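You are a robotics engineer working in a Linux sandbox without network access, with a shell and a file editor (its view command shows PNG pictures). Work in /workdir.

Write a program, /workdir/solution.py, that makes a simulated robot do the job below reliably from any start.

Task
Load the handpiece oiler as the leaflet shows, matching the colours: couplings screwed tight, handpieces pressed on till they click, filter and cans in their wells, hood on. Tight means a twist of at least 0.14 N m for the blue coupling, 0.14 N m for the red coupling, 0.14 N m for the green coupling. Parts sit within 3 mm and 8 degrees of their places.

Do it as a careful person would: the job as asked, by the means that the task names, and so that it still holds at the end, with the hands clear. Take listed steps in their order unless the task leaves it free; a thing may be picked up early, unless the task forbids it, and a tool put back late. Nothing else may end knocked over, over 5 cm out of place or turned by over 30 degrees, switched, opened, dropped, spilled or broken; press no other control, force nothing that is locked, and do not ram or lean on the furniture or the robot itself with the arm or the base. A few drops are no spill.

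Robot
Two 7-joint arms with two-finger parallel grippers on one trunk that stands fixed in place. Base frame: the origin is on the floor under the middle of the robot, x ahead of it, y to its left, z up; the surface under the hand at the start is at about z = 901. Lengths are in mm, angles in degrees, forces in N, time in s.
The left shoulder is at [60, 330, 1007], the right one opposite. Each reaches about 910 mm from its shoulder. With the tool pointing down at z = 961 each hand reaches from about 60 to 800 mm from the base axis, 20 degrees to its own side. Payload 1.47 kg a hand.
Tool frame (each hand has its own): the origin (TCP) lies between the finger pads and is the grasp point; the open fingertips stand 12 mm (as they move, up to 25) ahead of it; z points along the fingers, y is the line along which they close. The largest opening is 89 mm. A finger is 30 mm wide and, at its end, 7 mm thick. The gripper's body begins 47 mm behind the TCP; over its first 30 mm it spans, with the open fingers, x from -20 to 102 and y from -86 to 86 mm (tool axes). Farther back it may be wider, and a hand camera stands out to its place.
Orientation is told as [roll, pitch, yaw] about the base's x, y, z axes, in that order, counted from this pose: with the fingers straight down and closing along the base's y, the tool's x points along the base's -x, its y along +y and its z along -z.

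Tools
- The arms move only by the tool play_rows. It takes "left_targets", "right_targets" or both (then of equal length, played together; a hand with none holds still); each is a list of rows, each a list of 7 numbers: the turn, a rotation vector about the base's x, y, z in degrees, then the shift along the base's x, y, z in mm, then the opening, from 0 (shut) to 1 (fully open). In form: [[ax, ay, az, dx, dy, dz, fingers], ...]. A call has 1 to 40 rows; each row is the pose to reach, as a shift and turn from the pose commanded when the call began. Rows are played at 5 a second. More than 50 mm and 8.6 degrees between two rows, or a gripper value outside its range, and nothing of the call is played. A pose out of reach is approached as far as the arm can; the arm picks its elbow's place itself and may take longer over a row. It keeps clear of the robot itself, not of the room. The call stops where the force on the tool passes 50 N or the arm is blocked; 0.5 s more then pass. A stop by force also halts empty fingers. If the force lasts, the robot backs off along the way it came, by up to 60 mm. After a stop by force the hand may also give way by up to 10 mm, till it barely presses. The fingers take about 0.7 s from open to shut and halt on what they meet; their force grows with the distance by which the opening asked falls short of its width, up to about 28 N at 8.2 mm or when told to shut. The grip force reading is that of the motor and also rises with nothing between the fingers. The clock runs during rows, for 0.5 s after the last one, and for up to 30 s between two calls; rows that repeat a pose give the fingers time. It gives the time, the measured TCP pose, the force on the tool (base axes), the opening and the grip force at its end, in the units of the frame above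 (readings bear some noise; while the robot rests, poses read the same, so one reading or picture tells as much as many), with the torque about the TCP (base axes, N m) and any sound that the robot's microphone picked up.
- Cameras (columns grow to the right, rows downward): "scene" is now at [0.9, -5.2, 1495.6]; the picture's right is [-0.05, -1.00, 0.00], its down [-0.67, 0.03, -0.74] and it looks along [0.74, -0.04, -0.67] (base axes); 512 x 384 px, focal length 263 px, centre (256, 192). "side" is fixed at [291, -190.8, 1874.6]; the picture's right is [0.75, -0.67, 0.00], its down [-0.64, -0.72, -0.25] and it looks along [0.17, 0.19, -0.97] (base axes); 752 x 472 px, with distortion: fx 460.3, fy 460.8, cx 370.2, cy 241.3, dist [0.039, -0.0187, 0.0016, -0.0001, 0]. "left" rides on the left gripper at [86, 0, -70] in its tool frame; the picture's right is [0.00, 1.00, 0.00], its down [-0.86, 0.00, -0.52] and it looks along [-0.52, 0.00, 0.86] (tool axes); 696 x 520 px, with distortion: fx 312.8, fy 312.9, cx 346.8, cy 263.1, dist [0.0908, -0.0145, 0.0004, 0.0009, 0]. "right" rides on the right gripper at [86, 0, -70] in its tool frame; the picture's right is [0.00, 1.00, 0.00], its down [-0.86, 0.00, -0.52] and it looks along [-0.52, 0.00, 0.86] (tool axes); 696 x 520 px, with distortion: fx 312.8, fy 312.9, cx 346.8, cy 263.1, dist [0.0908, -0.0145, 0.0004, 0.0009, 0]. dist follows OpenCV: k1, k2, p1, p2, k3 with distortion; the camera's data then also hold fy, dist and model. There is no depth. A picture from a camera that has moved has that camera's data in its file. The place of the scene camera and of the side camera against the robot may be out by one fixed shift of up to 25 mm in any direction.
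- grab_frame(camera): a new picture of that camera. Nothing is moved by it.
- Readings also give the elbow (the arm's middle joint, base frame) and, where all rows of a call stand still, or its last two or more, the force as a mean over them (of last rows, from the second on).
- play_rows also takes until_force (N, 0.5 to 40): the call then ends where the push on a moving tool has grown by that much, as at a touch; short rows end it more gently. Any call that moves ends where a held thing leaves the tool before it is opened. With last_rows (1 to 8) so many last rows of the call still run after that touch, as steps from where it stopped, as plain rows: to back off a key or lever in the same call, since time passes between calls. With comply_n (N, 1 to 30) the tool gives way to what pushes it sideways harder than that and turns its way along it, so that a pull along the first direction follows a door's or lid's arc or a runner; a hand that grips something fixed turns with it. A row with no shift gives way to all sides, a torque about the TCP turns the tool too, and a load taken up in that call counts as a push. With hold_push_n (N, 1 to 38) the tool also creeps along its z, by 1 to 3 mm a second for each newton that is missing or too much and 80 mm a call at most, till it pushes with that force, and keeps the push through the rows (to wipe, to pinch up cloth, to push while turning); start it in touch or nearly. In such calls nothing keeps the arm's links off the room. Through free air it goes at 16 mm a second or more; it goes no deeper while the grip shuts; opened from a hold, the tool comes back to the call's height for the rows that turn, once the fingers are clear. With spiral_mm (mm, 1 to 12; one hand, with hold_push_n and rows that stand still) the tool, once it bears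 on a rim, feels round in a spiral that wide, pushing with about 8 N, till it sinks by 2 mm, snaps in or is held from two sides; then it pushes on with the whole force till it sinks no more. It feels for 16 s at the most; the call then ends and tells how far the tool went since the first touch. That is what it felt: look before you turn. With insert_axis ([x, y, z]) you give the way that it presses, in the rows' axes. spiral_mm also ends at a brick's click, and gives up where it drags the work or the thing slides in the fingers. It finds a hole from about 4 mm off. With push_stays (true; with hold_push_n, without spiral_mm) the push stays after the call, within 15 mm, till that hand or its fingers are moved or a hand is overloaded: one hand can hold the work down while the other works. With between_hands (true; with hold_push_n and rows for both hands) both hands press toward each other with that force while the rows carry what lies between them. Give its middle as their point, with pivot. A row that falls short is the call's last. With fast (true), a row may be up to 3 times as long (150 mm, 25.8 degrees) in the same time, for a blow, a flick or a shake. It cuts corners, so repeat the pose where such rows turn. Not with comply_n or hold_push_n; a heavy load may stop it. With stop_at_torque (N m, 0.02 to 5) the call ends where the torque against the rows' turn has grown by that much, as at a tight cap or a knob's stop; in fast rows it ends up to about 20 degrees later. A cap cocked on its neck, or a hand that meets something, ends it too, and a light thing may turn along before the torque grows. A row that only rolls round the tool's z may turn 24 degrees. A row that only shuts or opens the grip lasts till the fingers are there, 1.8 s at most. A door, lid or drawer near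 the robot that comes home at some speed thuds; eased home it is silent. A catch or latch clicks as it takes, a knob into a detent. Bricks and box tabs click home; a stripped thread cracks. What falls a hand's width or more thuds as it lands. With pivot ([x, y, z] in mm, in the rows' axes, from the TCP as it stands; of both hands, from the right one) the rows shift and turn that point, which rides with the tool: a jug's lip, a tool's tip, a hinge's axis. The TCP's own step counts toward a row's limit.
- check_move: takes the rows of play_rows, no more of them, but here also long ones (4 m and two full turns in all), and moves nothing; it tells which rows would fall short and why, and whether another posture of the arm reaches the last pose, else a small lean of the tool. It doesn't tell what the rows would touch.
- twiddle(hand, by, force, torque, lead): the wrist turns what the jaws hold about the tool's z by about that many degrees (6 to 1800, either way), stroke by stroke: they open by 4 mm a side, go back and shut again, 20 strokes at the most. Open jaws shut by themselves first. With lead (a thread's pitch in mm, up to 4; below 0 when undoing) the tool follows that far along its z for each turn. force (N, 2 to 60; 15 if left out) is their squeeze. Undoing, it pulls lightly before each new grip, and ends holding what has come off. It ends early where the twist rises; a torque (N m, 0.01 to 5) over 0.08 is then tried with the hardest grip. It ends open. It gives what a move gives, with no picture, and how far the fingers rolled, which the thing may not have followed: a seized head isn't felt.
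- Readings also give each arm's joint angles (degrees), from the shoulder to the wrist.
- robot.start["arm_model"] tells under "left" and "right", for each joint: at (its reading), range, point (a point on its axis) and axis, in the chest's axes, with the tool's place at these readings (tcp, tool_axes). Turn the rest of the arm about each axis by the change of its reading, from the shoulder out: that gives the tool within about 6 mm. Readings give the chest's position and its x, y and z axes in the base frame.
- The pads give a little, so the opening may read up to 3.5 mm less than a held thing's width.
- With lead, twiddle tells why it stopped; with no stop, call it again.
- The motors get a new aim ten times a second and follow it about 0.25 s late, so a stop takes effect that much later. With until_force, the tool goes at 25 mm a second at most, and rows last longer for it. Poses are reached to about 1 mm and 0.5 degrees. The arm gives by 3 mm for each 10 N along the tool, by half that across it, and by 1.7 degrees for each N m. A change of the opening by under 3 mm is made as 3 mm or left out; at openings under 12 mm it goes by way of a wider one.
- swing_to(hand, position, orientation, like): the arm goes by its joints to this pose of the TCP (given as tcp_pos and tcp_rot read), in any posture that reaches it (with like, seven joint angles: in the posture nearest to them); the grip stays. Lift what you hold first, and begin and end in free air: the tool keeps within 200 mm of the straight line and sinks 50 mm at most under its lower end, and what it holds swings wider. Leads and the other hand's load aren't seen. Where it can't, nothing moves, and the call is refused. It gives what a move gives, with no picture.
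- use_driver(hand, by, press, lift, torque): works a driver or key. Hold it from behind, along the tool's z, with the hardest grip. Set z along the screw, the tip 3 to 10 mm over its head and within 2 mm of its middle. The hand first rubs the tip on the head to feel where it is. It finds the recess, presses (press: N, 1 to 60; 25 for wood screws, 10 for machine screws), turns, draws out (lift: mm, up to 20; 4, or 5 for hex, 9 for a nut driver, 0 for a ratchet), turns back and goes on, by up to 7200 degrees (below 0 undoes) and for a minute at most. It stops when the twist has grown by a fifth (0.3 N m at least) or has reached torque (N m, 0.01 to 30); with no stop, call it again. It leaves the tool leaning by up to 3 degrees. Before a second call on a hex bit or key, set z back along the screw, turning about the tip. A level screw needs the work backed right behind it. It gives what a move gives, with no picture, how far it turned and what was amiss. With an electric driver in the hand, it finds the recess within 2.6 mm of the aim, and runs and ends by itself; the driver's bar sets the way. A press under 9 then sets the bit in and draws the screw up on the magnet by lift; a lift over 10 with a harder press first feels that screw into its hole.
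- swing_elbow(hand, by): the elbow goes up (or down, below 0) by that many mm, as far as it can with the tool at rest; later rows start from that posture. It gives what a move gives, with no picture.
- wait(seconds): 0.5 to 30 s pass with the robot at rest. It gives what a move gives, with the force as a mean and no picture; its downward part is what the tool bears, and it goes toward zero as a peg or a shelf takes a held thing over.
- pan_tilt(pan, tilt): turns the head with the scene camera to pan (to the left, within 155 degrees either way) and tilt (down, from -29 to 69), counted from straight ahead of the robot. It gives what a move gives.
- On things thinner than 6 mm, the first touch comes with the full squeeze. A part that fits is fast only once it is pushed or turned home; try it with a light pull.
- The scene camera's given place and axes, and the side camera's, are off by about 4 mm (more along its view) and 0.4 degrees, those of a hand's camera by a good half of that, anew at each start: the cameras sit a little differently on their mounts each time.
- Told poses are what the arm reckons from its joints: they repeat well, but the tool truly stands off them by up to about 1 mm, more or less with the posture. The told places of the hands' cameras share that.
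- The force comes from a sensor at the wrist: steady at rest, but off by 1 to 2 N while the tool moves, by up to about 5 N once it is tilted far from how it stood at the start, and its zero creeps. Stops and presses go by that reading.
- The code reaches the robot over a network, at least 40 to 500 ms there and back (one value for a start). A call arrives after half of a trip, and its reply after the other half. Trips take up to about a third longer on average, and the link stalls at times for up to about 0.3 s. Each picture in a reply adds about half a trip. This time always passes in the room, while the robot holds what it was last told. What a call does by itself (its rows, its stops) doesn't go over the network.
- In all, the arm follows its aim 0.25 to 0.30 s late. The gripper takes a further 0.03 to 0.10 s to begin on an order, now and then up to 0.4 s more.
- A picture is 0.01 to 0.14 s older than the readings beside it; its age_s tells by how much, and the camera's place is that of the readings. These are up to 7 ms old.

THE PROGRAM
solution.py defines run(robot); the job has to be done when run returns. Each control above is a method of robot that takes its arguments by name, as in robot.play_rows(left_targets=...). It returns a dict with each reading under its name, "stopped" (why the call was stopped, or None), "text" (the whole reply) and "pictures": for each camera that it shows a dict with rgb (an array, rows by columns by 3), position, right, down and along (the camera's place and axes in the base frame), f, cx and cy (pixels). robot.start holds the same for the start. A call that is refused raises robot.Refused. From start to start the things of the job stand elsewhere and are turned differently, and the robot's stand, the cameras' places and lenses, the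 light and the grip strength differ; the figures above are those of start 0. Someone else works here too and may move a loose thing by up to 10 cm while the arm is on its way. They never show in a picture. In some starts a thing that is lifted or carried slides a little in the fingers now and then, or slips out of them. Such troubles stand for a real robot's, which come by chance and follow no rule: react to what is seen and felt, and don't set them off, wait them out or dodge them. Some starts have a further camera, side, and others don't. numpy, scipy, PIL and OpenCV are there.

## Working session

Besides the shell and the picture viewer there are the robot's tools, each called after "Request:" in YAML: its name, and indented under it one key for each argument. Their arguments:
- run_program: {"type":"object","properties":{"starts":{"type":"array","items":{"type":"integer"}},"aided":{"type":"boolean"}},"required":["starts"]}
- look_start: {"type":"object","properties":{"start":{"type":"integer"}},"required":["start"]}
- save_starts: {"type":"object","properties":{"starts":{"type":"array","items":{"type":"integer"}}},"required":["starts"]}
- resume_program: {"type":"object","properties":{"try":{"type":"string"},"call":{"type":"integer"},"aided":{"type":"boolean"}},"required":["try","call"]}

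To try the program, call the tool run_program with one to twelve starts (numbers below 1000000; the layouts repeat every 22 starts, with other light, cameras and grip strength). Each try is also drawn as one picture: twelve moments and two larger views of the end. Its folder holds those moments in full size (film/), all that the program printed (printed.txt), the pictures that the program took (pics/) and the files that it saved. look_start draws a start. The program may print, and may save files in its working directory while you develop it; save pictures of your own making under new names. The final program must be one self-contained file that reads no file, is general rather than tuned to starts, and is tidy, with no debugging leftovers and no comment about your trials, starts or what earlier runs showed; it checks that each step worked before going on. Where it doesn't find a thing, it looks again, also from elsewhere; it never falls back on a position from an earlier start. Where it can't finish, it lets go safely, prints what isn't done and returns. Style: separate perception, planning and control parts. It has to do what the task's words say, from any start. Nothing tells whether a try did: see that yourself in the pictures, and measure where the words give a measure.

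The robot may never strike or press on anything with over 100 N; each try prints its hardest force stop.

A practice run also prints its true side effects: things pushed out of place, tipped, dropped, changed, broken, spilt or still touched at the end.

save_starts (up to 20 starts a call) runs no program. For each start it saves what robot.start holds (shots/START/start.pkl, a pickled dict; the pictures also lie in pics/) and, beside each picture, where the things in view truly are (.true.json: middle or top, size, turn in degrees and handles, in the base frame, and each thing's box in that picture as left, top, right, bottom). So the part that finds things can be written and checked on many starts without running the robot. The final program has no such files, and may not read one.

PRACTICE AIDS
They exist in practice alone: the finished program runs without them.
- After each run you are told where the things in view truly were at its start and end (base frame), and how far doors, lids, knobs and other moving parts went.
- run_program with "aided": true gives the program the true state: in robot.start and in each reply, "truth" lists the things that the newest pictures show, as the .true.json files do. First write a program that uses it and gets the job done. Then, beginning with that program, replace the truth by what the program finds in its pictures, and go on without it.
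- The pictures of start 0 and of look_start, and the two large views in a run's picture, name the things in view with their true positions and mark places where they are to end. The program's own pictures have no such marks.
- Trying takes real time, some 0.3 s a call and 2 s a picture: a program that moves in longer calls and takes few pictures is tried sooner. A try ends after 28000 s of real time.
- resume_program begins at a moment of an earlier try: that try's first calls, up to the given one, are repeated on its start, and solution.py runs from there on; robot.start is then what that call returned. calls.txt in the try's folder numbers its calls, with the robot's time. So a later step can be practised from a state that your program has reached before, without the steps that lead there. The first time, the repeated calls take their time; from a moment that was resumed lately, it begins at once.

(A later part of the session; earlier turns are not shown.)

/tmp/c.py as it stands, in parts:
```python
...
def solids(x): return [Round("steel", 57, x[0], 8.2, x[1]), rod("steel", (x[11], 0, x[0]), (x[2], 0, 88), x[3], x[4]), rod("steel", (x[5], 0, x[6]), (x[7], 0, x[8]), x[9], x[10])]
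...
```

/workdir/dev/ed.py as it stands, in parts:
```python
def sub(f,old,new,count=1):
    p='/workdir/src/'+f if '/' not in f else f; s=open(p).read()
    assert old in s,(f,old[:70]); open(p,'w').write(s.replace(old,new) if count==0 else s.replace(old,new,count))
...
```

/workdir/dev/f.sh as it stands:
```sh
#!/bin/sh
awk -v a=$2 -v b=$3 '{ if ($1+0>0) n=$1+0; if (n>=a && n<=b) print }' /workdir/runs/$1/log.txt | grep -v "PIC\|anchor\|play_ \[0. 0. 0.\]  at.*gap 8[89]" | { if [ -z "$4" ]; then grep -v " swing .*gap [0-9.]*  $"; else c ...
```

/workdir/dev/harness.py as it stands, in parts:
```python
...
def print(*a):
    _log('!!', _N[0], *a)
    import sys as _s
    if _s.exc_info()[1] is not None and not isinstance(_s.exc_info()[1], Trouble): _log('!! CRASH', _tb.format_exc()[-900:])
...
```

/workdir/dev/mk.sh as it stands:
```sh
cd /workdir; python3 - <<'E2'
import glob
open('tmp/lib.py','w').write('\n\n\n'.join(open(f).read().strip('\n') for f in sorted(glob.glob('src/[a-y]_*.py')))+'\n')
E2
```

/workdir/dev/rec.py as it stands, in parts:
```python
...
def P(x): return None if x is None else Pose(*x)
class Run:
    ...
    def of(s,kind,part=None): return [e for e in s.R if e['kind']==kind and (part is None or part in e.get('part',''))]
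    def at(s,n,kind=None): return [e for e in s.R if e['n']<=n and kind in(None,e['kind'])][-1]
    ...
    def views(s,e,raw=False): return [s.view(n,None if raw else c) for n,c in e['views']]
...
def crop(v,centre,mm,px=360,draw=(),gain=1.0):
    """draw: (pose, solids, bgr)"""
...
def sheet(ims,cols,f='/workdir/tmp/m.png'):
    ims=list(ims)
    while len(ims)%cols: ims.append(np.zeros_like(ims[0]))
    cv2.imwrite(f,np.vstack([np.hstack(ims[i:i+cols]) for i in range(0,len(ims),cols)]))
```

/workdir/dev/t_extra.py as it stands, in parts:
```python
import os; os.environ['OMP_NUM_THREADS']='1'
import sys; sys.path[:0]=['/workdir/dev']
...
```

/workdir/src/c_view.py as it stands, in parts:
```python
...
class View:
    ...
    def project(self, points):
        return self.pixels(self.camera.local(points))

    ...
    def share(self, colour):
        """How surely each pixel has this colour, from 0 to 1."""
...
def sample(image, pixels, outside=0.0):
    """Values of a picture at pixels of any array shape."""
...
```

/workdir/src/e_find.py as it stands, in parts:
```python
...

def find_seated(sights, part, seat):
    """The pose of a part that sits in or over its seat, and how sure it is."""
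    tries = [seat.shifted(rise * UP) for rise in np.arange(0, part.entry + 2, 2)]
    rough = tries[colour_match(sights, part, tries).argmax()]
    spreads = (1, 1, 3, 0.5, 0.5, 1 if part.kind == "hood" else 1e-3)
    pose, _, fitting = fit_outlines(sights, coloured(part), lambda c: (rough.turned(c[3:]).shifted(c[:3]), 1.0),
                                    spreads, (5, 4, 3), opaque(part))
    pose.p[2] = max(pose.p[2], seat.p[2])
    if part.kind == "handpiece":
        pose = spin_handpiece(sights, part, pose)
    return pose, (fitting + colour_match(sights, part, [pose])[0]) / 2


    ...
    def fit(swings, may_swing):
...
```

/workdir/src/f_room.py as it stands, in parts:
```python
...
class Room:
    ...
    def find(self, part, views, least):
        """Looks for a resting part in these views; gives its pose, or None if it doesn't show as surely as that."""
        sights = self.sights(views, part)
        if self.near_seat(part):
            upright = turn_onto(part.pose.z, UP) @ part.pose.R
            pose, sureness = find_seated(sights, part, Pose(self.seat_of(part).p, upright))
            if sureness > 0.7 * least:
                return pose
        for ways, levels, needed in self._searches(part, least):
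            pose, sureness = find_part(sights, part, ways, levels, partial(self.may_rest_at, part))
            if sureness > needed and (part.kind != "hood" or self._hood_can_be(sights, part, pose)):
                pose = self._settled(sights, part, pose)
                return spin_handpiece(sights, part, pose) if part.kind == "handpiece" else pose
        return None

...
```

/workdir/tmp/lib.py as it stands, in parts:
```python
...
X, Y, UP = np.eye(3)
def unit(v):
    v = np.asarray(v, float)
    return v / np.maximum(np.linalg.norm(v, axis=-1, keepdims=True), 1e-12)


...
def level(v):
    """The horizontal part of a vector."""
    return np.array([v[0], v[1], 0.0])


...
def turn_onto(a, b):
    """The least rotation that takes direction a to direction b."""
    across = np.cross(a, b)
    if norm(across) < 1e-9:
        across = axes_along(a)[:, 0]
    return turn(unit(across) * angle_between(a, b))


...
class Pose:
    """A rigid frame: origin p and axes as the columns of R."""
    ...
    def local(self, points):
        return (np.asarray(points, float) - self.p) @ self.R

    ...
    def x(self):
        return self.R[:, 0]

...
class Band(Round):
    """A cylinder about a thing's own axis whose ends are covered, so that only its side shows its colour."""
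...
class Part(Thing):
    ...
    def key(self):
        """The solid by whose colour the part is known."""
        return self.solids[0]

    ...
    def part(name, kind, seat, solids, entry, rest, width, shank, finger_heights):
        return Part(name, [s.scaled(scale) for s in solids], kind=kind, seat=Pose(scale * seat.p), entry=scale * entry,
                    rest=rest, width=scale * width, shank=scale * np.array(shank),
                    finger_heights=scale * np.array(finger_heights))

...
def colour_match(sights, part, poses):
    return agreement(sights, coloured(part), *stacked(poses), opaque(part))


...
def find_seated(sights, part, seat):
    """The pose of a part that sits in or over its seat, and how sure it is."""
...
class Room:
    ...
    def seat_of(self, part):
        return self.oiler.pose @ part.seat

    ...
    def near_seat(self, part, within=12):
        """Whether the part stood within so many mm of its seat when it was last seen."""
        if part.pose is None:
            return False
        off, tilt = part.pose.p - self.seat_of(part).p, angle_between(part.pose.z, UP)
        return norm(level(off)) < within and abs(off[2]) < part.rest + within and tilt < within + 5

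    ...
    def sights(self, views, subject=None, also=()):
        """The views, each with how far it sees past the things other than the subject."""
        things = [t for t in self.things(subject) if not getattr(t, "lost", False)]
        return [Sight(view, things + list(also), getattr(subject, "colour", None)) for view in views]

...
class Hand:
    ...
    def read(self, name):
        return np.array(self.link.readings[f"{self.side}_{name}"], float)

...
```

```bash
cd /workdir; sh dev/f.sh 021_start214 672 905 | grep  "filter\|find_part\|moved" | cut -c1-150 | uniq -c | head -60; cat dev/v_find.py
```

```text
      1  find_part sure 0.09
      1  find_part sure 0.17
      1  find mist filter None
      1  find_part sure 0.09
      1  find_part sure 0.17
      1  find mist filter None
      1 !! 682 Trouble: the mist filter isn't where it was.
      1  find_part sure 0.10
      1  find_part sure 0.20
      1  find mist filter None
      1  find mist filter foot [650.9 11.8 954.6] tilt 0.0 az -156 yaw 32.9 seatoff [0.1 -0. 0.3] | TRUE(716) err [-1.2 -1.2 0.2] tilt 0 yaw 14
      1 ====== 716 mist filter
      1  find_part sure 0.08
      1  find_part sure 0.18
      1  find mist filter None
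      1  find_part sure 0.08
      1  find_part sure 0.18
      1  find mist filter None
      1 !! 724 Trouble: the mist filter isn't where it was.
      1  find mist filter foot [650.8 11.9 954.5] tilt 0.1 az -150 yaw 32.9 seatoff [0.1 0.1 0.1] | TRUE(757) err [-1.3 -1.1 0.2] tilt 0 yaw 14
      1 ====== 757 mist filter
      1  find_part sure 0.06
      1  find_part sure 0.38
      1  find mist filter None
      1  find mist filter foot [651. 11.7 954.4] tilt 0.1 az -7 yaw 32.9 seatoff [0.3 -0.2 0. ] | TRUE(766) err [-1. -1.3 0.1] tilt 0 yaw 14
      1  find_part sure 0.09
      1  find_part sure 0.14
      1  find mist filter None
      1  find_part sure 0.09
      1  find_part sure 0.14
      1  find mist filter None
      1 !! 772 Trouble: the mist filter isn't where it was.
      1  find_part sure 0.09
      1  find_part sure 0.25
      1  find mist filter None
      1  find mist filter foot [650.5 11.8 955.1] tilt 0.1 az 130 yaw 32.9 seatoff [-0.1 0.2 0.5] | TRUE(805) err [-1.5 -1.1 0.8] tilt 0 yaw 14
      1 ====== 805 mist filter
      1  find_part sure 0.08
      1  find_part sure 0.15
      1  find mist filter None
      1  find_part sure 0.08
      1  find_part sure 0.15
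      1  find mist filter None
      1 !! 813 Trouble: the mist filter isn't where it was.
      1  find_part sure 0.12
      1  find_part sure 0.22
      1  find mist filter None
      1  find mist filter foot [650.6 11.6 954.7] tilt 0.0 az -127 yaw 32.9 seatoff [-0. -0.1 0.3] | TRUE(846) err [-1.4 -1.5 0.4] tilt 0 yaw 14
      1 ====== 846 mist filter
      1  find_part sure 0.10
      1  find_part sure 0.12
      1  find mist filter None
      1  find_part sure 0.10
      1  find_part sure 0.12
      1  find mist filter None
      1 !! 854 Trouble: the mist filter isn't where it was.
      1  find mist filter foot [650.7 11.8 954.6] tilt 0.0 az 138 yaw 32.9 seatoff [0.1 0.1 0. ] | TRUE(887) err [-1.3 -1.1 0.3] tilt 0 yaw 14
      1 ====== 887 mist filter
      1  find_part sure 0.04
      1  find_part sure 0.38
import sys; sys.path[:0]=['/workdir/dev']
from t_held import *
ims=[]
for a in sys.argv[2:]:
    run,n,name=a.split(':'); r=Run(run); e=[x for x in r.of('find',name) if x['n']<=int(n)][-1]; room=r.room(e); p=room.P[e['part']]; t=e['truth'][p.name]
    V=r.views(e); pose=room.find(p,V,SURE); S=room.sights(V,p); old=p.pose
    print(a,e['n'],'lost',p.lost,'old',old and (mid(p,old)-t['centre'],refine_part(S,p,old)[1].round(2)),'fit',pose and (mid(p,pose)-t['centre'],round(angle_between(pose.z,UP))),t['tilt'],[ (k.view.camera.p-t['centre']).round() for k in S][:4])
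    c=old.at(p.key.middle) if old and norm(mid(p,old)-t['centre'])<15 else np.array(t['centre'])
    S=[k for k in S if (k.view.project(c)>0).all() and (k.view.project(c)<k.view.size).all()]
    for k in S[:4]: ims.append(crop(k.view,c,float(sys.argv[1]),330,[(x,[visible_outline(k,x,so,opaque(p))[0] for so in coloured(p)],c) for x,c in((old,(0,255,0)),(pose,(0,0,255))) if x]))
sheet(ims,4)
```

```bash
cd /workdir; sh dev/f.sh 021_start214 674 683 | cut -c1-150; grep anchor runs/021_start214/log.txt | grep -E "pic (67[5-9]|68[0-2]|72[0-4])"; python3 dev/v_find.py 60 021_start214:682:filter 021_start214:724:filter 021_start214:813:filter 021_start214:854:filter 021_start315:593:filter 021_start315:641:filter; sh dev/f.sh 021_start315 575 645 | grep  "filter\|find_\|moved\|shift" | cut -c1-150 | uniq -c | head -30
```

```text
 find_seated sure 0.18
 find_part sure 0.09
 find_part sure 0.17
 find mist filter None
 find_seated sure 0.18
 find_part sure 0.09
 find_part sure 0.17
 find mist filter None
!! 682 Trouble: the mist filter isn't where it was.
    anchor pic 679 True shift [-0.8  0.6 -0.3] (0.1s)
    anchor pic 682 True shift [-0.5  0.5 -0.3] (0.1s)
    anchor pic 721 True shift [-0.4  0.6 -0.5] (0.1s)
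    anchor pic 724 True shift [-0.9  0.5 -0.5] (0.1s)
021_start214:682:filter 682 lost False old (array([-1.4, -1.3, -0.1]), np.float64(0.18)) fit None 0 [array([-134.,  -80.,  179.]), array([-148.,   68.,  171.])]
021_start214:724:filter 724 lost False old (array([-1.2, -1.2,  0.2]), np.float64(0.22)) fit None 0 [array([-148.,   68.,  171.]), array([-134.,  -78.,  180.])]
021_start214:813:filter 813 lost False old (array([-1.5, -1.1,  0.8]), np.float64(0.22)) fit None 0 [array([-148.,   69.,  173.]), array([-135.,  -79.,  180.])]
021_start214:854:filter 854 lost False old (array([-1.4, -1.5,  0.4]), np.float64(0.2)) fit None 0 [array([-148.,   69.,  172.]), array([-147.,  -72.,  171.])]
021_start315:593:filter 593 lost False old (array([-0.4,  0.5, -1.2]), np.float64(0.2)) fit None 0 [array([-146.,  -69.,  169.]), array([-147.,   71.,  169.])]
021_start315:641:filter 641 lost False old (array([-0.3,  0.3, -0.8]), np.float64(0.22)) fit None 0 [array([-146.,  -69.,  170.]), array([-134.,   78.,  178.])]
      1  find_held mist filter sure 0.85 slid [-0.6 0.1 0.6] 0.0 foot [694. -68. 972.1] tilt 0.4 az 179 yaw -76.9 seatoff [0.5 0.4 28.3] | TRUE(577) err [-0.1
      1  find_seated sure 0.22
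      2  find_part sure 0.12
      1  find mist filter None
      1  find_seated sure 0.22
      2  find_part sure 0.12
      1  find mist filter None
      1 !! 593 Trouble: the mist filter isn't where it was.
      1  find_oiler (array([642.5 -67. 906.4]) -1.9 np.float64(0.986))
      1  find_seated sure 0.36
      1  find_part sure 0.22
      1  find_part sure 0.41
      1  find mist filter None
      1  find_seated sure 0.36
      1  find mist filter foot [693.6 -68.7 943.9] tilt 0.1 az 123 yaw -76.8 seatoff [-0.1 0.1 0.1] | TRUE(626) err [-0.4 0.4 -0.7] tilt 0 yaw -43
      1 ====== 626 mist filter
      1  find_seated sure 0.38
      1  find_part sure 0.06
      1  find_part sure 0.39
      1  find mist filter None
      1  find_seated sure 0.38
      1  find mist filter foot [693.7 -68.7 943.8] tilt 0.0 az -47 yaw -76.8 seatoff [-0. 0.1 0. ] | TRUE(635) err [-0.3 0.3 -0.8] tilt 0 yaw -43
      1  find_seated sure 0.21
      1  find_part sure 0.08
      1  find_part sure 0.22
      1  find mist filter None
      1  find_seated sure 0.21
      1  find_part sure 0.08
      1  find_part sure 0.22
      1  find mist filter None
```

View /workdir/tmp/m.png

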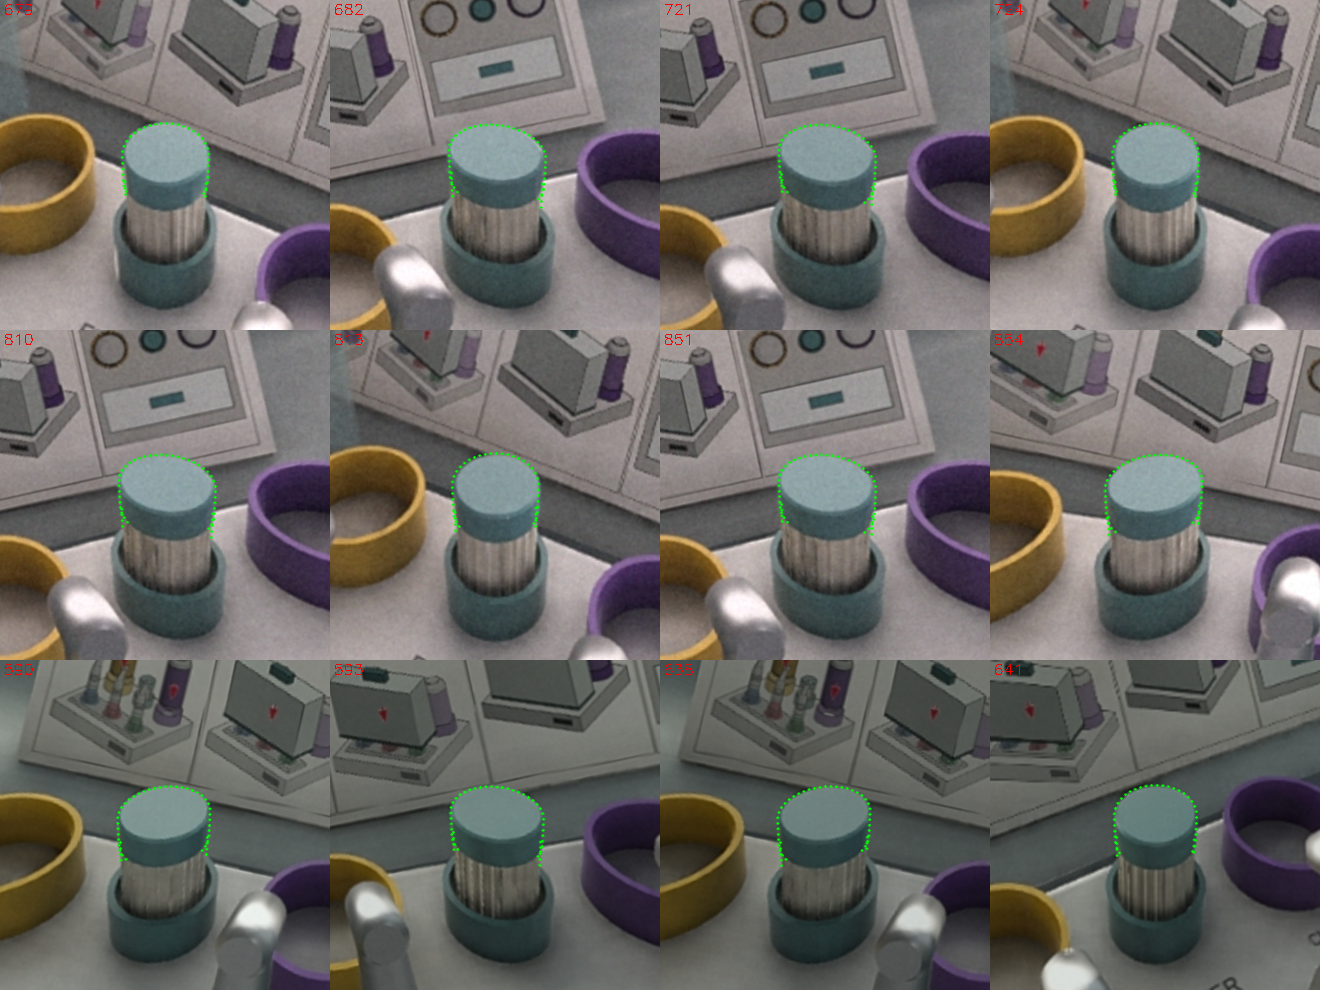

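```bash
cd /workdir; sed -n '1,/^class Sight/p' src/c_view.py; cat > /tmp/s.py <<'E'
import glob,re,numpy as np
from collections import defaultdict
D=defaultdict(list)
for f in sorted(glob.glob('/workdir/runs/01[5-8]_*/log.txt')+glob.glob('/workdir/runs/02*/log.txt')):
    L=open(f).read().split('\n')
    for i,l in enumerate(L):
        g=re.search(r'find_seated sure (-?[\d.]+)',l)
        if g:
            for m in L[i+1:i+5]:
                h=re.search(r'find (\w+ \w+)',m)
                if h: D[h[1]].append(float(g[1])); break
for k,v in D.items(): print(k,len(v),np.percentile(v,[0,5,10,25,50]).round(2))
E
python3 /tmp/s.py
```

```text
# ======================================================================================
# Perception
# ======================================================================================

# Hue, its spread, and the least and greatest saturation.
HUES = {"red": (0, 14, 0.40, 2), "yellow": (45, 12, 0.45, 2), "green": (140, 20, 0.34, 2),
        "teal": (187, 14, 0.21, 0.62), "blue": (220, 11, 0.42, 2), "purple": (275, 18, 0.28, 2),
        "cream": (33, 22, 0.065, 0.3), "cloth": (192, 16, 0.36, 2)}


def ramp(value, low, high):
    return np.clip((value - low) / (high - low), 0, 1)


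class View:
    """One picture with its camera."""

    def __init__(self, picture):
        self.told = self.camera = Pose(picture["position"], axes_along(picture["along"], picture["right"]))
        self.focal = np.array([picture["f"], picture.get("fy", picture["f"])])
        self.centre = np.array([picture["cx"], picture["cy"]])
        self.lens = np.array(picture.get("dist", np.zeros(5)), float)
        self.rgb = self._balanced(cv2.GaussianBlur(np.asarray(picture["rgb"], np.float32), (0, 0), 0.6))
        self.hsv = cv2.cvtColor(cv2.GaussianBlur(self.rgb, (0, 0), 0.6), cv2.COLOR_RGB2HSV)
        self.grey = self.rgb.mean(2)
        self.size = np.array(self.rgb.shape[1::-1])
        self.open = np.ones(self.rgb.shape[:2], np.float32)
        self._shares = {}

    @staticmethod
    def _balanced(rgb):
        """Takes out the colour cast, judged by the bright, greyish parts of the picture."""
        sample = rgb[::6, ::6].reshape(-1, 3) + 1
        light = sample.mean(1)
        tint = sample / light[:, None]
        plain = (np.ptp(tint, axis=1) < 0.4) & (sample.max(1) < 250) & (light >= np.median(light))
        return rgb / np.median(tint[plain], 0).astype(np.float32) if plain.sum() > 200 else rgb

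    def pixels(self, rays):
        """Pixels of points given in the camera's own frame."""
        x, y = np.moveaxis(np.clip(rays[..., :2] / np.maximum(rays[..., 2:], 1e-3), -1.9, 1.9), -1, 0)
        k1, k2, p1, p2, k3 = self.lens
        r2 = np.minimum(x * x + y * y, 3.6)
        gain = 1 + r2 * (k1 + r2 * (k2 + r2 * k3))
        bent = np.stack([x * gain + 2 * p1 * x * y + p2 * (r2 + 2 * x * x),
                         y * gain + p1 * (r2 + 2 * y * y) + 2 * p2 * x * y], -1)
        return bent * self.focal + self.centre

    def project(self, points):
        return self.pixels(self.camera.local(points))

    def rays(self, pixels):
        K = np.array([[self.focal[0], 0, self.centre[0]], [0, self.focal[1], self.centre[1]], [0, 0, 1]])
        flat = cv2.undistortPoints(np.asarray(pixels, float).reshape(-1, 1, 2), K, self.lens)[:, 0]
        return unit(np.column_stack([flat, np.ones(len(flat))]) @ self.camera.R.T)

    def on_level(self, pixels, z):
        rays = self.rays(pixels)
        return self.camera.p + rays * ((z - self.camera.p[2]) / np.minimum(rays[:, 2:], -1e-3))

    def share(self, colour):
        """How surely each pixel has this colour, from 0 to 1."""
        if colour not in self._shares:
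            hue, spread, least, most = HUES[colour]
            h, s, v = cv2.split(self.hsv)
            saturated = ramp(s * v, 3, 8) * ramp(s, 0.78 * least, 1.22 * least) * ramp(s, most, 0.8 * most)
            self._shares[colour] = (ramp(np.abs(wrap(h - hue)), spread + 6, spread - 2) * saturated).astype(np.float32)
        return self._shares[colour]

    def ride_on(self, tool, mount, gap):
        """Makes this a hand camera's view: sets its true place and blanks out the hand."""
        self.camera = tool @ mount
        self.open[:] = 1
        for box in finger_boxes(gap) + [Box("white", (-27, -86, -62), (27, 86, -46))]:
            self.open[self.covered_by(tool.at(box.corners()), 3)] = 0

    def covered_by(self, corners, grown):
        """Rows and columns of the pixels within so many pixels of a convex solid's outline."""
        seen = self.camera.local(corners)
        hull = cv2.convexHull(np.round(self.pixels(seen)).astype(np.int32))
        low, high = (np.clip(edge, 0, self.size) for edge in (hull.min((0, 1)) - grown, hull.max((0, 1)) + grown + 1))
        mask = np.zeros((high - low)[::-1], np.uint8)
        if mask.size and (seen[:, 2] > 5).all():
            hull = (hull - low).astype(np.int32)
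            cv2.polylines(cv2.fillConvexPoly(mask, hull, 1), [hull], True, 1, 2 * grown)
        return rows + low[1], columns + low[0]

    @cached_property
    def pixel_rays(self):
        """The ray through each pixel, in the camera's own frame."""
        columns, rows = np.meshgrid(*((np.arange(60) + 0.5) * n / 60 - 0.5 for n in self.size))
        rays = self.rays(np.dstack([columns, rows])) @ self.camera.R
        return cv2.resize(rays.reshape(60, 60, 3).astype(np.float32), tuple(self.size))


class Sight:
blue coupling 66 [0.45 0.58 0.62 0.73 0.81]
red coupling 66 [0.57 0.6  0.64 0.78 0.85]
green coupling 65 [0.6  0.63 0.71 0.76 0.8 ]
blue handpiece 139 [0.46 0.47 0.48 0.49 0.5 ]
red handpiece 145 [0.45 0.47 0.48 0.49 0.5 ]
green handpiece 147 [0.45 0.47 0.48 0.49 0.51]
mist filter 111 [0.18 0.19 0.21 0.36 0.42]
cleaner can 61 [0.6  0.61 0.63 0.66 0.68]
oil can 61 [0.59 0.62 0.63 0.65 0.69]
splash hood 61 [0.6  0.64 0.66 0.72 0.77]
```

```bash
cd /workdir; sed -n '/^def find_edges/,/^def /p' src/c_view.py; cat > /tmp/a.py <<'E'
import os; os.environ['OMP_NUM_THREADS']='1'
import sys; sys.path.insert(0,'/workdir/dev')
from rec import *
ims=[];np.set_printoptions(precision=2)
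for d in sorted(glob.glob('/workdir/runs/02[01]_*')):
    R=Run(d)
    for e in R.of('find','filter'):
        room=R.room(e); p=room.P[e['part']]
        if len(e['views'])==2 and room.near_seat(p):
            V=R.views(e); S=room.sights(V,p); s=''
            for v in V:
                top=v.project(p.pose.at([[0,0,p.height]])); eye=unit(level(p.pose.local(v.camera.p)))
                side=v.project(p.pose.at([p.key.middle+p.key.radius*eye])); body=v.project(p.pose.at([[0,0,32]+p.key.radius*eye]))
                s+=' | '+' '.join('%d/%.2f/%d'%tuple(sample(cv2.cvtColor(cv2.blur(v.rgb,(3,3)),cv2.COLOR_RGB2HSV),q)[0]) for q in(top,side,body))
            pose,su=find_seated(S,p,Pose(room.seat_of(p).p)); cm=colour_match(S,p,[pose])[0]
            print(d[-12:],'fit %.2f col %.2f'%(2*su-cm,cm),s)
            if d[-12:] in('021_start214','021_start315'):
                for v in V: v.raw=np.repeat(255*v.share('teal')[...,None],3,2); ims.append(crop(v,p.centre,60,300))
            break
sheet(ims,4)
E
python3 /tmp/a.py
```

```text
def find_edges(view, pixels, normals, colour, reach):
    """Along each normal: how far off the border of the colour (any edge, for greys) lies, and whether there is one."""
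    steps = np.arange(-reach - 2, reach + 2.01, 0.5)
    lines = pixels[:, None] + steps[:, None] * normals[:, None]
    strength = edge_strength(view, lines)
    merit = np.sqrt(strength) * np.exp(-0.5 * (steps / reach) ** 2)
    if colour in HUES:
        share = sample(view.share(colour), lines)
        merit *= np.pad(np.maximum(share[:, :-8] - share[:, 8:], 0), ((0, 0), (4, 4))) ** 2
    offset, merit = peak_of(steps, strength, merit)
    return offset, (merit > (0.25 if colour in HUES else 1.2)) & ((lines > 1) & (lines < view.size - 2)).all((1, 2))


020_start113 fit 0.75 col 0.46  | 188/0.32/148 179/0.32/86 41/0.16/116 | 189/0.32/135 188/0.37/94 41/0.10/121
020_start130 fit 0.78 col 0.46  | 198/0.33/162 196/0.38/119 47/0.07/152 | 196/0.33/164 184/0.28/85 47/0.14/116
020_start142 fit 0.80 col 0.47  | 192/0.27/153 195/0.42/111 56/0.06/128 | 192/0.37/135 186/0.33/80 44/0.17/118
020_start200 fit 0.80 col 0.47  | 193/0.32/126 196/0.37/95 48/0.05/127 | 194/0.28/126 195/0.37/81 43/0.08/103
020_start201 fit 0.79 col 0.44  | 188/0.35/135 181/0.28/77 41/0.15/102 | 187/0.24/154 189/0.38/101 41/0.08/117
020_start202 fit 0.61 col 0.39  | 200/0.23/163 195/0.40/88 42/0.05/108 | 197/0.26/155 192/0.39/82 39/0.07/99
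020_start205 fit 0.74 col 0.44  | 195/0.24/118 192/0.34/83 42/0.09/118 | 196/0.26/136 194/0.34/93 44/0.08/121
020_start207 fit 0.72 col 0.45  | 188/0.26/112 183/0.33/77 37/0.15/103 | 181/0.33/117 186/0.35/109 26/0.11/156
020_start212 fit 0.63 col 0.38  | 188/0.21/168 188/0.35/95 39/0.09/122 | 187/0.35/137 188/0.35/125 25/0.13/191
020_start214 fit 0.48 col 0.33  | 187/0.19/160 187/0.32/87 35/0.09/117 | 184/0.29/163 166/0.26/97 45/0.19/131
020_start217 fit 0.46 col 0.31  | 195/0.40/164 202/0.40/110 40/0.11/126 | 199/0.15/224 196/0.39/108 50/0.09/140
/020_start59 fit 0.58 col 0.34  | 190/0.32/132 177/0.27/74 38/0.16/103 | 191/0.16/170 191/0.32/86 38/0.11/112
021_start113 fit 0.79 col 0.47  | 189/0.37/143 180/0.31/82 42/0.16/101 | 189/0.31/122 187/0.38/79 39/0.13/101
021_start214 fit 0.20 col 0.17  | 183/0.17/170 188/0.32/91 40/0.08/113 | 182/0.17/169 188/0.30/86 35/0.08/116
021_start308 fit 0.71 col 0.37  | 194/0.40/164 195/0.38/100 28/0.09/133 | 203/0.25/239 196/0.38/108 27/0.05/149
021_start309 fit 0.67 col 0.45  | 194/0.29/131 190/0.36/81 44/0.12/103 | 191/0.37/149 195/0.38/122 28/0.11/181
021_start310 fit 0.61 col 0.36  | 180/0.33/140 170/0.29/90 34/0.17/131 | 181/0.20/180 185/0.35/100 49/0.07/132
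021_start311 fit 0.74 col 0.43  | 196/0.24/222 196/0.36/104 46/0.10/127 | 193/0.24/225 190/0.33/100 45/0.16/120
021_start312 fit 0.34 col 0.25  | 190/0.19/229 187/0.34/116 40/0.07/175 | 188/0.20/212 185/0.32/99 37/0.11/129
021_start313 fit 0.75 col 0.46  | 197/0.26/220 196/0.39/123 40/0.06/152 | 196/0.32/188 182/0.30/93 43/0.18/129
021_start314 fit 0.58 col 0.47  | 197/0.31/168 196/0.34/101 41/0.11/141 | 193/0.35/137 201/0.38/101 34/0.09/114
021_start315 fit 0.23 col 0.19  | 188/0.14/148 185/0.32/72 37/0.09/102 | 188/0.17/135 186/0.32/63 42/0.10/83
021_start316 fit 0.78 col 0.44  | 198/0.31/212 196/0.39/162 51/0.08/182 | 195/0.35/169 188/0.30/101 44/0.16/137
021_start317 fit 0.52 col 0.33  | 188/0.18/149 185/0.31/77 38/0.12/97 | 186/0.33/148 190/0.35/123 29/0.13/162
```

View /workdir/tmp/m.png

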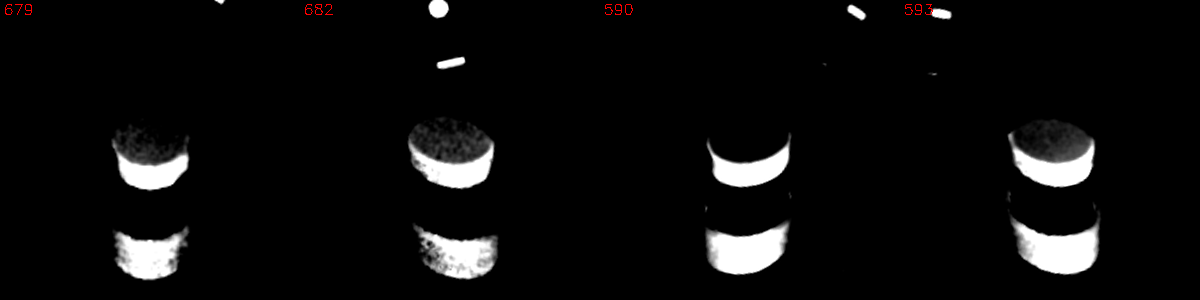

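```bash
cd /workdir; cat > /tmp/e.py <<'E'
import sys; sys.path.insert(0,'/workdir/dev')
from ed import *
sub('f_room.py','''            upright = turn_onto(part.pose.z, UP) @ part.pose.R
            pose, sureness = find_seated(sights, part, Pose(self.seat_of(part).p, upright))
''','''            seat = Pose(self.seat_of(part).p, turn_onto(part.pose.z, UP) @ part.pose.R)
            looks = [part, with_sheen(part)] if part.kind == "filter" else [part]
            pose, sureness = max((find_seated(sights, look, seat) for look in looks), key=lambda fit: fit[1])
''')
sub('e_find.py','''def find_seated(''','''def with_sheen(part):
    """A round part as it looks when a sheen takes the colour out of its top."""
    cap = part.key
    return replace(part, solids=[Band(cap.colour, cap.low, cap.high, cap.radius), *part.solids[1:]])


def find_seated(''')
E
python3 /tmp/e.py; sh dev/mk.sh; python3 dev/lint.py;  cat > /tmp/a.py <<'E'
import os; os.environ['OMP_NUM_THREADS']='1'
import sys; sys.path.insert(0,'/workdir/dev')
from rec import *
for d in sorted(glob.glob('/workdir/runs/021_*')):
    R=Run(d); s=''
    for e in R.of('find','filter'):
        room=R.room(e); p=room.P[e['part']]
        if len(e['views'])==2 and room.near_seat(p):
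            V=R.views(e); S=room.sights(V,p)
            for q in(p,with_sheen(p)):
                pose,su=find_seated(S,q,Pose(room.seat_of(p).p)); s+=' %.2f %s'%(su,pose.p-room.seat_of(p).p)
            break
    e=R.of('find','green handpiece')[-1]; room=R.room(e); p=room.P['mist filter']
    if not room.near_seat(p): S=room.sights(R.views(e)[:2],p); s+=' empty %s'%[round(float(find_seated(S,q,Pose(room.seat_of(p).p))[1]),2) for q in(p,with_sheen(p))]
    print(d[-12:],s)
E
python3 /tmp/a.py; sh dev/f.sh 021_start311 215 275 | cut -c1-160|grep -v "find_oiler\|find [^g]"; sh dev/f.sh 021_start312 110 240 | cut -c1-160 | grep -v "find_oiler\|find [^r]\|handpiece"
```

```text
lint done
021_start113  0.63 [-0.3  0.   0. ] 0.36 [-0.2 -0.1  0. ] empty [0.0, 0.0]
021_start214  0.18 [ 0.6 -0.1  0.2] 0.48 [ 0.4 -0.2  0.6] empty [0.0, 0.01]
021_start308  0.54 [-0.3 -0.1  0. ] 0.45 [-0.3 -0.3  0.1] empty [0.04, 0.04]
021_start309  0.56 [-0.5  0.1  0. ] 0.33 [-0.4  0.   0.2] empty [0.03, 0.04]
021_start310  0.49 [-0.2 -0.1  0. ] 0.36 [-0.3 -0.1  0.2] empty [0.05, 0.05]
021_start311  0.58 [ 0.3 -0.5  0. ] 0.34 [ 0.2 -0.5  0.3] empty [0.0, 0.0]
021_start312  0.30 [-0.   0.4  0. ] 0.45 [-0.   0.4  1.1] empty [0.0, 0.0]
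021_start313  0.61 [ 0.  -0.1  0. ] 0.36 [-0.  -0.1  0. ] empty [0.0, 0.0]
021_start314  0.53 [0.2 0.1 0. ] 0.31 [ 0.2 -0.1  0.1] empty [0.0, 0.0]
021_start315  0.21 [0.1 0.1 0.2] 0.55 [-0.2 -0.   1.3] empty [0.0, 0.0]
021_start316  0.61 [ 1.  -0.9  0. ] 0.37 [ 1.  -1.1  0.5] empty [0.03, 0.0]
021_start317  0.42 [-0.2 -0.4  0. ] 0.42 [-0.5 -0.7  0.7] empty [0.01, -0.02]
 find_seated sure 0.57
 load DONE red coupling
====== 215 green coupling
 find green coupling foot [428.2 -57.8 921.6] tilt 90.0 az 78 yaw 77.6 | TRUE(223) err [1.2 -0.6 0.6] tilt 90 yaw 168
 next_move green coupling: r lean 10 cam 77 open 43 -> r lean 80 cam -14 open 43 seat True merit 0.4
224 514 r play_ [0. 0. 0.] at [387.8 23.1 994.1] F [-0.1 0.5 -0.2] gap 43.2 
 shift_of [-0.3 0.4 0. ] foot [427.9 -57.4 921.6] tilt 90.0 az 78 yaw 77.6 | TRUE(227) err [0.9 -0.1 0.6] tilt 90 yaw 168
228 520 r play_ [-1.4 -4.6 -58.7] uf4 at [431.5 -40.5 943.8] F [-0.5 0.5 -0.3] gap 43.2 
229 522 r play_ [0. 0. 0.] at [431.5 -40.5 943.9] F [-0.4 0.5 -0.3] gap 0.0 
230 523 r play_ [0. 0. 0.] at [431.5 -40.5 943.9] F [-0.5 0.5 -0.3] gap 43.6 
231 524 r play_ [1.1 5. 58.7] at [432.6 -35.6 1003.2] F [-0.3 0.3 -0.4] gap 43.6 
!! 231 Trouble: the fingers shut to 0 mm not to the 28 mm of the green coupling.
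 find_part sure 0.00
 find_part sure 0.00
 find green coupling None
 find green handpiece foot [626.8 -236.5 919.9] tilt 0.0 az 0 yaw 24.0 | TRUE(265) err [-0.3 -0.2 0.6] tilt 0 yaw 26
 moved ['green coupling']
 find green coupling foot [416.8 30.2 921.6] tilt 90.0 az -175 yaw 4.5 | TRUE(265) err [1.2 -0.2 -0.4] tilt 85 yaw -9
====== 265 green coupling
 find green coupling foot [415.8 30.1 921.6] tilt 90.0 az -178 yaw 1.6 | TRUE(272) err [0.1 0.6 -0.4] tilt 85 yaw -9
 next_move green coupling: l lean 9 cam -178 open 43 -> l lean 80 cam -14 open 43 seat True merit 1.5
273 589 l play_ [0. 0. 0.] at [387.2 -49.7 991.1] F [0.4 0.4 0.4] gap 43.2 
 find_seated sure 0.83
 load DONE blue coupling
====== 115 red coupling
 find red coupling foot [582.7 -222.4 916.1] tilt 90.0 az -109 yaw 71.1 | TRUE(121) err [0.2 0.5 -0.9] tilt 90 yaw 70
 next_move red coupling: r lean 9 cam -108 open 41 -> r lean 80 cam -17 open 41 seat True merit 1.3
122 299 r play_ [0. 0. 0.] at [638.4 -180.8 1053.3] F [-0.1 0.6 0.6] gap 40.9 
 shift_of [-0.3 0.6 0. ] foot [582.5 -221.9 916.1] tilt 90.0 az -109 yaw 71.1 | TRUE(125) err [-0.1 1. -0.9] tilt 90 yaw 70
126 306 r play_ [1.3 5.1 -54.8] uf4 at [575.1 -242.0 936.9] F [-0.2 0.7 0.5] gap 40.9 
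127 307 r play_ [0. 0. 0.] at [575.4 -240.9 936.9] F [0.0 0.8 0.2] gap 0.0 
128 309 r play_ [0. 0. 0.] at [575.3 -240.8 936.9] F [0.0 0.7 0.3] gap 41.2 
129 310 r play_ [-1.6 -4.5 54.8] at [573.5 -246.5 991.5] F [0.2 0.1 0.2] gap 41.2 
!! 129 Trouble: the fingers shut to 0 mm not to the 25 mm of the red coupling.
 find_part sure 0.00
 find_part sure 0.00
 find red coupling None
 moved ['red coupling']
 find red coupling foot [659.3 -208.9 920.6] tilt 109.6 az -164 yaw -164.5 | TRUE(162) err [-0.2 -0.2 -1.1] tilt 115 yaw -174
====== 162 red coupling
 find red coupling foot [657.6 -207.1 918.9] tilt 80.6 az -149 yaw 31.3 | TRUE(168) err [-0.7 -2.8 5.7] tilt 115 yaw -174
 next_move red coupling: r lean 20 cam 31 open 41 -> r lean 59 cam -92 open 41 seat True merit 1.3
169 379 r play_ [0. 0. 0.] at [621.6 -140.6 1054.5] F [0.0 0.6 0.1] gap 41.2 
 shift_of None foot [657.6 -207.1 918.9] tilt 80.6 az -149 yaw 31.3 | TRUE(173) err [-0.7 -2.8 5.7] tilt 115 yaw -174
174 385 r play_ [0. 0. 0.] at [628.3 -225.6 991.8] F [-0.2 0.7 0.5] gap 41.2 
!! 174 Trouble: the red coupling isn't where it was.
 find red coupling foot [660.6 -209. 919.5] tilt 103.7 az -167 yaw -167.5 | TRUE(207) err [0.5 0.4 -0.6] tilt 115 yaw -174
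====== 207 red coupling
 find red coupling foot [657.7 -205.8 916. ] tilt 80.9 az -148 yaw 31.6 | TRUE(213) err [-0.7 -1.6 2.7] tilt 115 yaw -174
 next_move red coupling: r lean 20 cam 31 open 33 -> r lean 59 cam 162 open 33 seat True merit 1.5
214 456 r play_ [0. 0. 0.] at [621.5 -140.7 1055.0] F [0.2 0.4 0.2] gap 32.7 
 shift_of None foot [657.7 -205.8 916. ] tilt 80.9 az -148 yaw 31.6 | TRUE(218) err [-0.7 -1.6 2.7] tilt 115 yaw -174
219 467 r play_ [8.5 5.2 -54.1] uf4 at [636.6 -218.9 934.3] F [-0.2 0.4 0.4] gap 32.7 
220 469 r play_ [0. 0. 0.] at [636.4 -218.7 934.6] F [0.0 0.4 0.7] gap 25.7 
221 471 r play_ [0. 0. 45.] at [636.2 -218.9 979.1] F [0.3 0.8 0.1] gap 25.7 
224 479 r play_ [0. 0. -26.8] uf4 at [609.8 -77.5 995.9] F [0.1 0.7 0.2] gap 25.7 
 viewpoints NONE
 find_held red coupling sure 0.83 slid [3.2 0.6 -2.7] 26.5 foot [619.8 -80.7 967. ] tilt 26.5 az -18 yaw 162.5 seatoff [-3.7 1.5 19.7] | TRUE(230) err [0. 0.9 0
233 494 r play_ [0. 0. 45.] at [609.5 -78.4 1041.3] F [0.2 0.6 0.0] gap 25.7 
!! 233 Trouble: the red coupling has slid too far in the fingers.
235 504 r play_ [0. 0. -83.1] uf4 at [346.3 -62.2 930.7] F [0.0 0.5 0.7] gap 25.1 STOP
236 505 r play_ [0. 0. 0.] at [346.3 -62.2 930.7] F [0.2 0.8 0.2] gap 44.9 
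237 507 r play_ [-1.4 -1.2 60. ] at [344.9 -63.7 990.8] F [-0.1 0.6 0.2] gap 44.9 
```

```bash
cd /workdir; sh dev/f.sh 021_start308 272 505 | cut -c1-160|grep "green coupling\|moved" | uniq -c; sh dev/f.sh 021_start317 772 786 all | cut -c1-170; grep -n "^78[0] \|^779 " runs/021_start317/log.txt | cut -c1-250
```

```text
      1  find_held green coupling sure 0.79 slid [-0.6 -0.1 4.5] 0.0 foot [566.1 -118.5 967.5] tilt 0.0 az -157 yaw 145.4 seatoff [3.8 -1.2 18.6] | TRUE(272) err [-0.9 
      1 !! 278 Trouble: the green coupling slipped out of the fingers.
      7  find green coupling None
      1  find green coupling foot [611.6 -19.7 934.1] tilt 90.0 az 101 yaw 100.6 | TRUE(334) err [44.6 113.2 -37.9] tilt 0 yaw -109
      1 ====== 334 green coupling
      2  find green coupling None
      1 !! 341 Trouble: the green coupling isn't where it was.
      1  find green coupling None
      1  find green coupling foot [559.5 -116.8 953.9] tilt 90.0 az 40 yaw 39.6 seatoff [-3.1 0.1 4.9] | TRUE(374) err [8. 10.6 -18.1] tilt 0 yaw -109
      1 ====== 374 green coupling
      1  find green coupling None
      1  find green coupling foot [559.7 -113.4 960.2] tilt 90.0 az -125 yaw 54.7 seatoff [-3.1 3.5 11.2] | TRUE(380) err [-13.7 -9.7 -11.8] tilt 0 yaw -109
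      1  next_move green coupling: r lean 9 cam -125 open 39 -> r lean 80 cam -4 open 39 seat True merit 1.4
      1 !! 385 Trouble: the green coupling isn't where it was.
      8  find green coupling None
      1  find green coupling foot [581.6 -115. 956. ] tilt 90.0 az 148 yaw -32.3 seatoff [18.8 3.5 7. ] | TRUE(447) err [3.9 10.7 -16. ] tilt 0 yaw -109
      1 ====== 447 green coupling
      2  find green coupling None
      1 !! 453 Trouble: the green coupling isn't where it was.
      6  find green coupling None
 shift_of [0.4 -0.2 0. ] foot [770.2 60.8 911.1] tilt 0.0 az 0 yaw -14.5 | TRUE(773) err [-0.8 -0.2 -1.2] tilt 0 yaw -14
774 1652 l play_ [18.6 -4.9 -51.7] uf4 at [766.5 62.0 1077.8] F [-0.9 2.0 -0.7] gap 65.5 
775 1654 l play_ [0. 0. 0.] at [766.3 61.9 1077.5] F [-0.5 1.7 -0.9] gap 50.4 
776 1656 l play_ [0. 0. 45.] at [766.5 61.6 1122.4] F [-0.8 2.0 -3.9] gap 50.4 
777 1659 l swing at [732.3 75.7 1267.7] q [21 18 2 68 -8 43 11] gap 50.4 
778 1660 l swing at [558.8 -63.2 1385.2] q [42 16 4 48 -22 70 32] gap 50.4 
779 1662 l swing at [602.8 -105.3 1253.9] q [42 27 4 50 -23 70 32] gap 50.4 
780 1663 l play_ [-0.6 1.3 5.9] at [601.4 -102.6 1265.7] F [-0.7 2.3 -4.3] gap 50.4 
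!! 780 Trouble: the left arm fell short of its goal (None).
781 1666 l swing at [556.7 -60.2 1391.9] q [42 17 4 45 -22 73 32] gap 50.0 
782 1668 l swing at [346.4 62.7 1118.6] q [43 -46 0 147 1 39 -2] gap 50.0 
783 1671 l play_ [0. 0. -215.4] uf4 at [347.1 62.5 1077.9] F [-0.8 2.0 -3.6] gap 50.0 STOP
784 1673 l play_ [0. 0. 0.] at [347.0 62.4 1077.9] F [-0.4 2.0 -1.1] gap 69.5 
785 1675 l play_ [-15.8 15.2 60. ] at [331.3 78.1 1138.3] F [-0.9 1.8 -0.9] gap 69.5 
786 1677 l swing at [406.0 316.0 1166.7] q [2 -43 0 129 1 69 -3] gap 69.5 
829:779 1662 l swing   at [602.8, -105.3, 1253.9] [-0.2, 39.8, 165.2] q [ 42  27   4  50 -23  70  32] gap 50.4  
830:780 1663 l play_ [-0.6  1.3  5.9]  at [601.4, -102.6, 1265.7] [0.1, 40.1, 165.9] F [-0.7, 2.3, -4.3] [-0.28, -0.19, -0.23] gap 50.4  
```

```bash
cd /workdir; sh dev/f.sh 021_start308 262 279 | cut -c1-200; sh dev/f.sh 021_start308 505 560 | cut -c1-200 | grep -v "find_\|None" | head -14; cat > /tmp/a.py <<'E'
import sys; sys.path.insert(0,'/workdir/dev')
from rec import *
R=Run('021_start308'); ims=[]
for n in (310,380,453):
    e=[x for x in R.of('find','green coupling') if x['n']<=n+3][-1]; room=R.room(e); p=room.P[e['part']]; t=e['truth'][p.name]; V=R.views(e); seat=room.seat_of(p)
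    print(e['n'],len(V),t['centre'],t['tilt'],seat.p,p.entry,p.height); S=room.sights(V,p); pose,s=find_seated(S,p,seat); print(pose.p-seat.p,s)
    for v in V[:2]: ims.append(crop(v,np.array(t['centre']),50,300,[(pose,p.solids[:1],(0,0,255))]))
sheet(ims[2:],4)
E
python3 /tmp/a.py
```

```text
262 618 r play_ [0. 0. -27.2] uf4 at [542.7 -110.1 990.1] F [0.9 -0.8 -0.7] gap 22.4 
 find_held green coupling sure 0.79 slid [-0.6 -0.1 4.5] 0.0 foot [566.1 -118.5 967.5] tilt 0.0 az -157 yaw 145.4 seatoff [3.8 -1.2 18.6] | TRUE(272) err [-0.9 -0.5 -1.3] tilt 5 yaw -109
273 636 r play_ [-3.7 1.5 2.7] uf8 at [538.4 -108.5 992.9] F [1.2 -1.0 -0.8] gap 22.4 
274 640 r play_ [0. 0. -20.8] uf4 at [538.5 -108.3 980.4] F [0.9 -1.0 -1.1] gap 22.4 STOP
275 648 r play_ [0. 0. 0.] SPIRAL at [529.6 -105.9 973.0] F [1.2 -0.7 -0.4] gap 0.0 STOP
278 655 r play_ [-33.3 11.8 42.1] at [496.9 -94.1 1014.8] F [1.1 -0.7 -0.7] gap 0.0 
!! 278 Trouble: the green coupling slipped out of the fingers.
 find green coupling foot [564.9 -121.7 965.4] tilt 0.0 az 0 yaw 0.0 seatoff [2.6 -4.3 16.1] | TRUE(536) err [0.9 -4.7 9.6] tilt 0 yaw -109
====== 536 green coupling
 find green coupling foot [560.3 -115. 959.5] tilt 90.0 az 48 yaw -131.5 seatoff [-2.5 2. 10.2] | TRUE(542) err [7. 14.2 -12.5] tilt 0 yaw -109
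 next_move green coupling: r lean 0 cam -131 open 39 -> r lean 0 cam 42 open 39 seat False merit 2.3
543 1109 r play_ [0. 0. 0.] at [546.4 -189.7 1073.5] F [0.5 -0.2 0.7] gap 39.5 
 shift_of [1.6 -5.6 0. ] foot [561.9 -120.6 959.5] tilt 90.0 az 48 yaw -131.5 seatoff [-0.5 -3.5 10.2] | TRUE(546) err [8.7 8.6 -12.5] tilt 0 yaw -109
547 1116 r play_ [1.6 -5.6 -58.6] uf4 at [568.0 -113.9 981.2] F [0.2 -1.3 0.8] gap 39.5 
548 1117 r play_ [0. 0. 0.] at [567.6 -113.2 982.2] F [-0.9 -0.5 2.2] gap 24.1 
549 1119 r play_ [0. 0. 45.] at [567.5 -113.8 1026.7] F [0.4 -1.1 -0.6] gap 24.1 
552 1128 r play_ [0. 0. -33.] uf4 at [355.8 -54.4 945.4] F [0.3 -1.4 -0.3] gap 24.1 
553 1131 r play_ [0. 0. -15.] uf4 at [356.0 -54.5 930.4] F [0.1 -1.1 -0.2] gap 24.1 
554 1132 r play_ [0. 0. 0.] at [356.0 -54.6 930.5] F [0.2 -1.1 0.4] gap 40.2 
555 1134 r play_ [0. 0. 58.6] at [355.3 -54.6 988.8] F [0.6 -0.9 0.0] gap 40.2 
312 10 [564.0, -117.0, 972.0] 0 [ 562.6 -117.1  949.3] 9.289200148647407 32.51220052026593
[0.4 0.2 3.8] 0.5940804231573051
380 2 [564.0, -117.0, 972.0] 0 [ 562.6 -117.1  948.9] 9.289200148647407 32.51220052026593
[ 0.3 -0.6  6.5] 0.7206827561963688
453 2 [564.0, -117.0, 972.0] 0 [ 562.7 -117.   949. ] 9.289200148647407 32.51220052026593
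[ 0.4 -0.8  7.6] 0.6406001415565912
```

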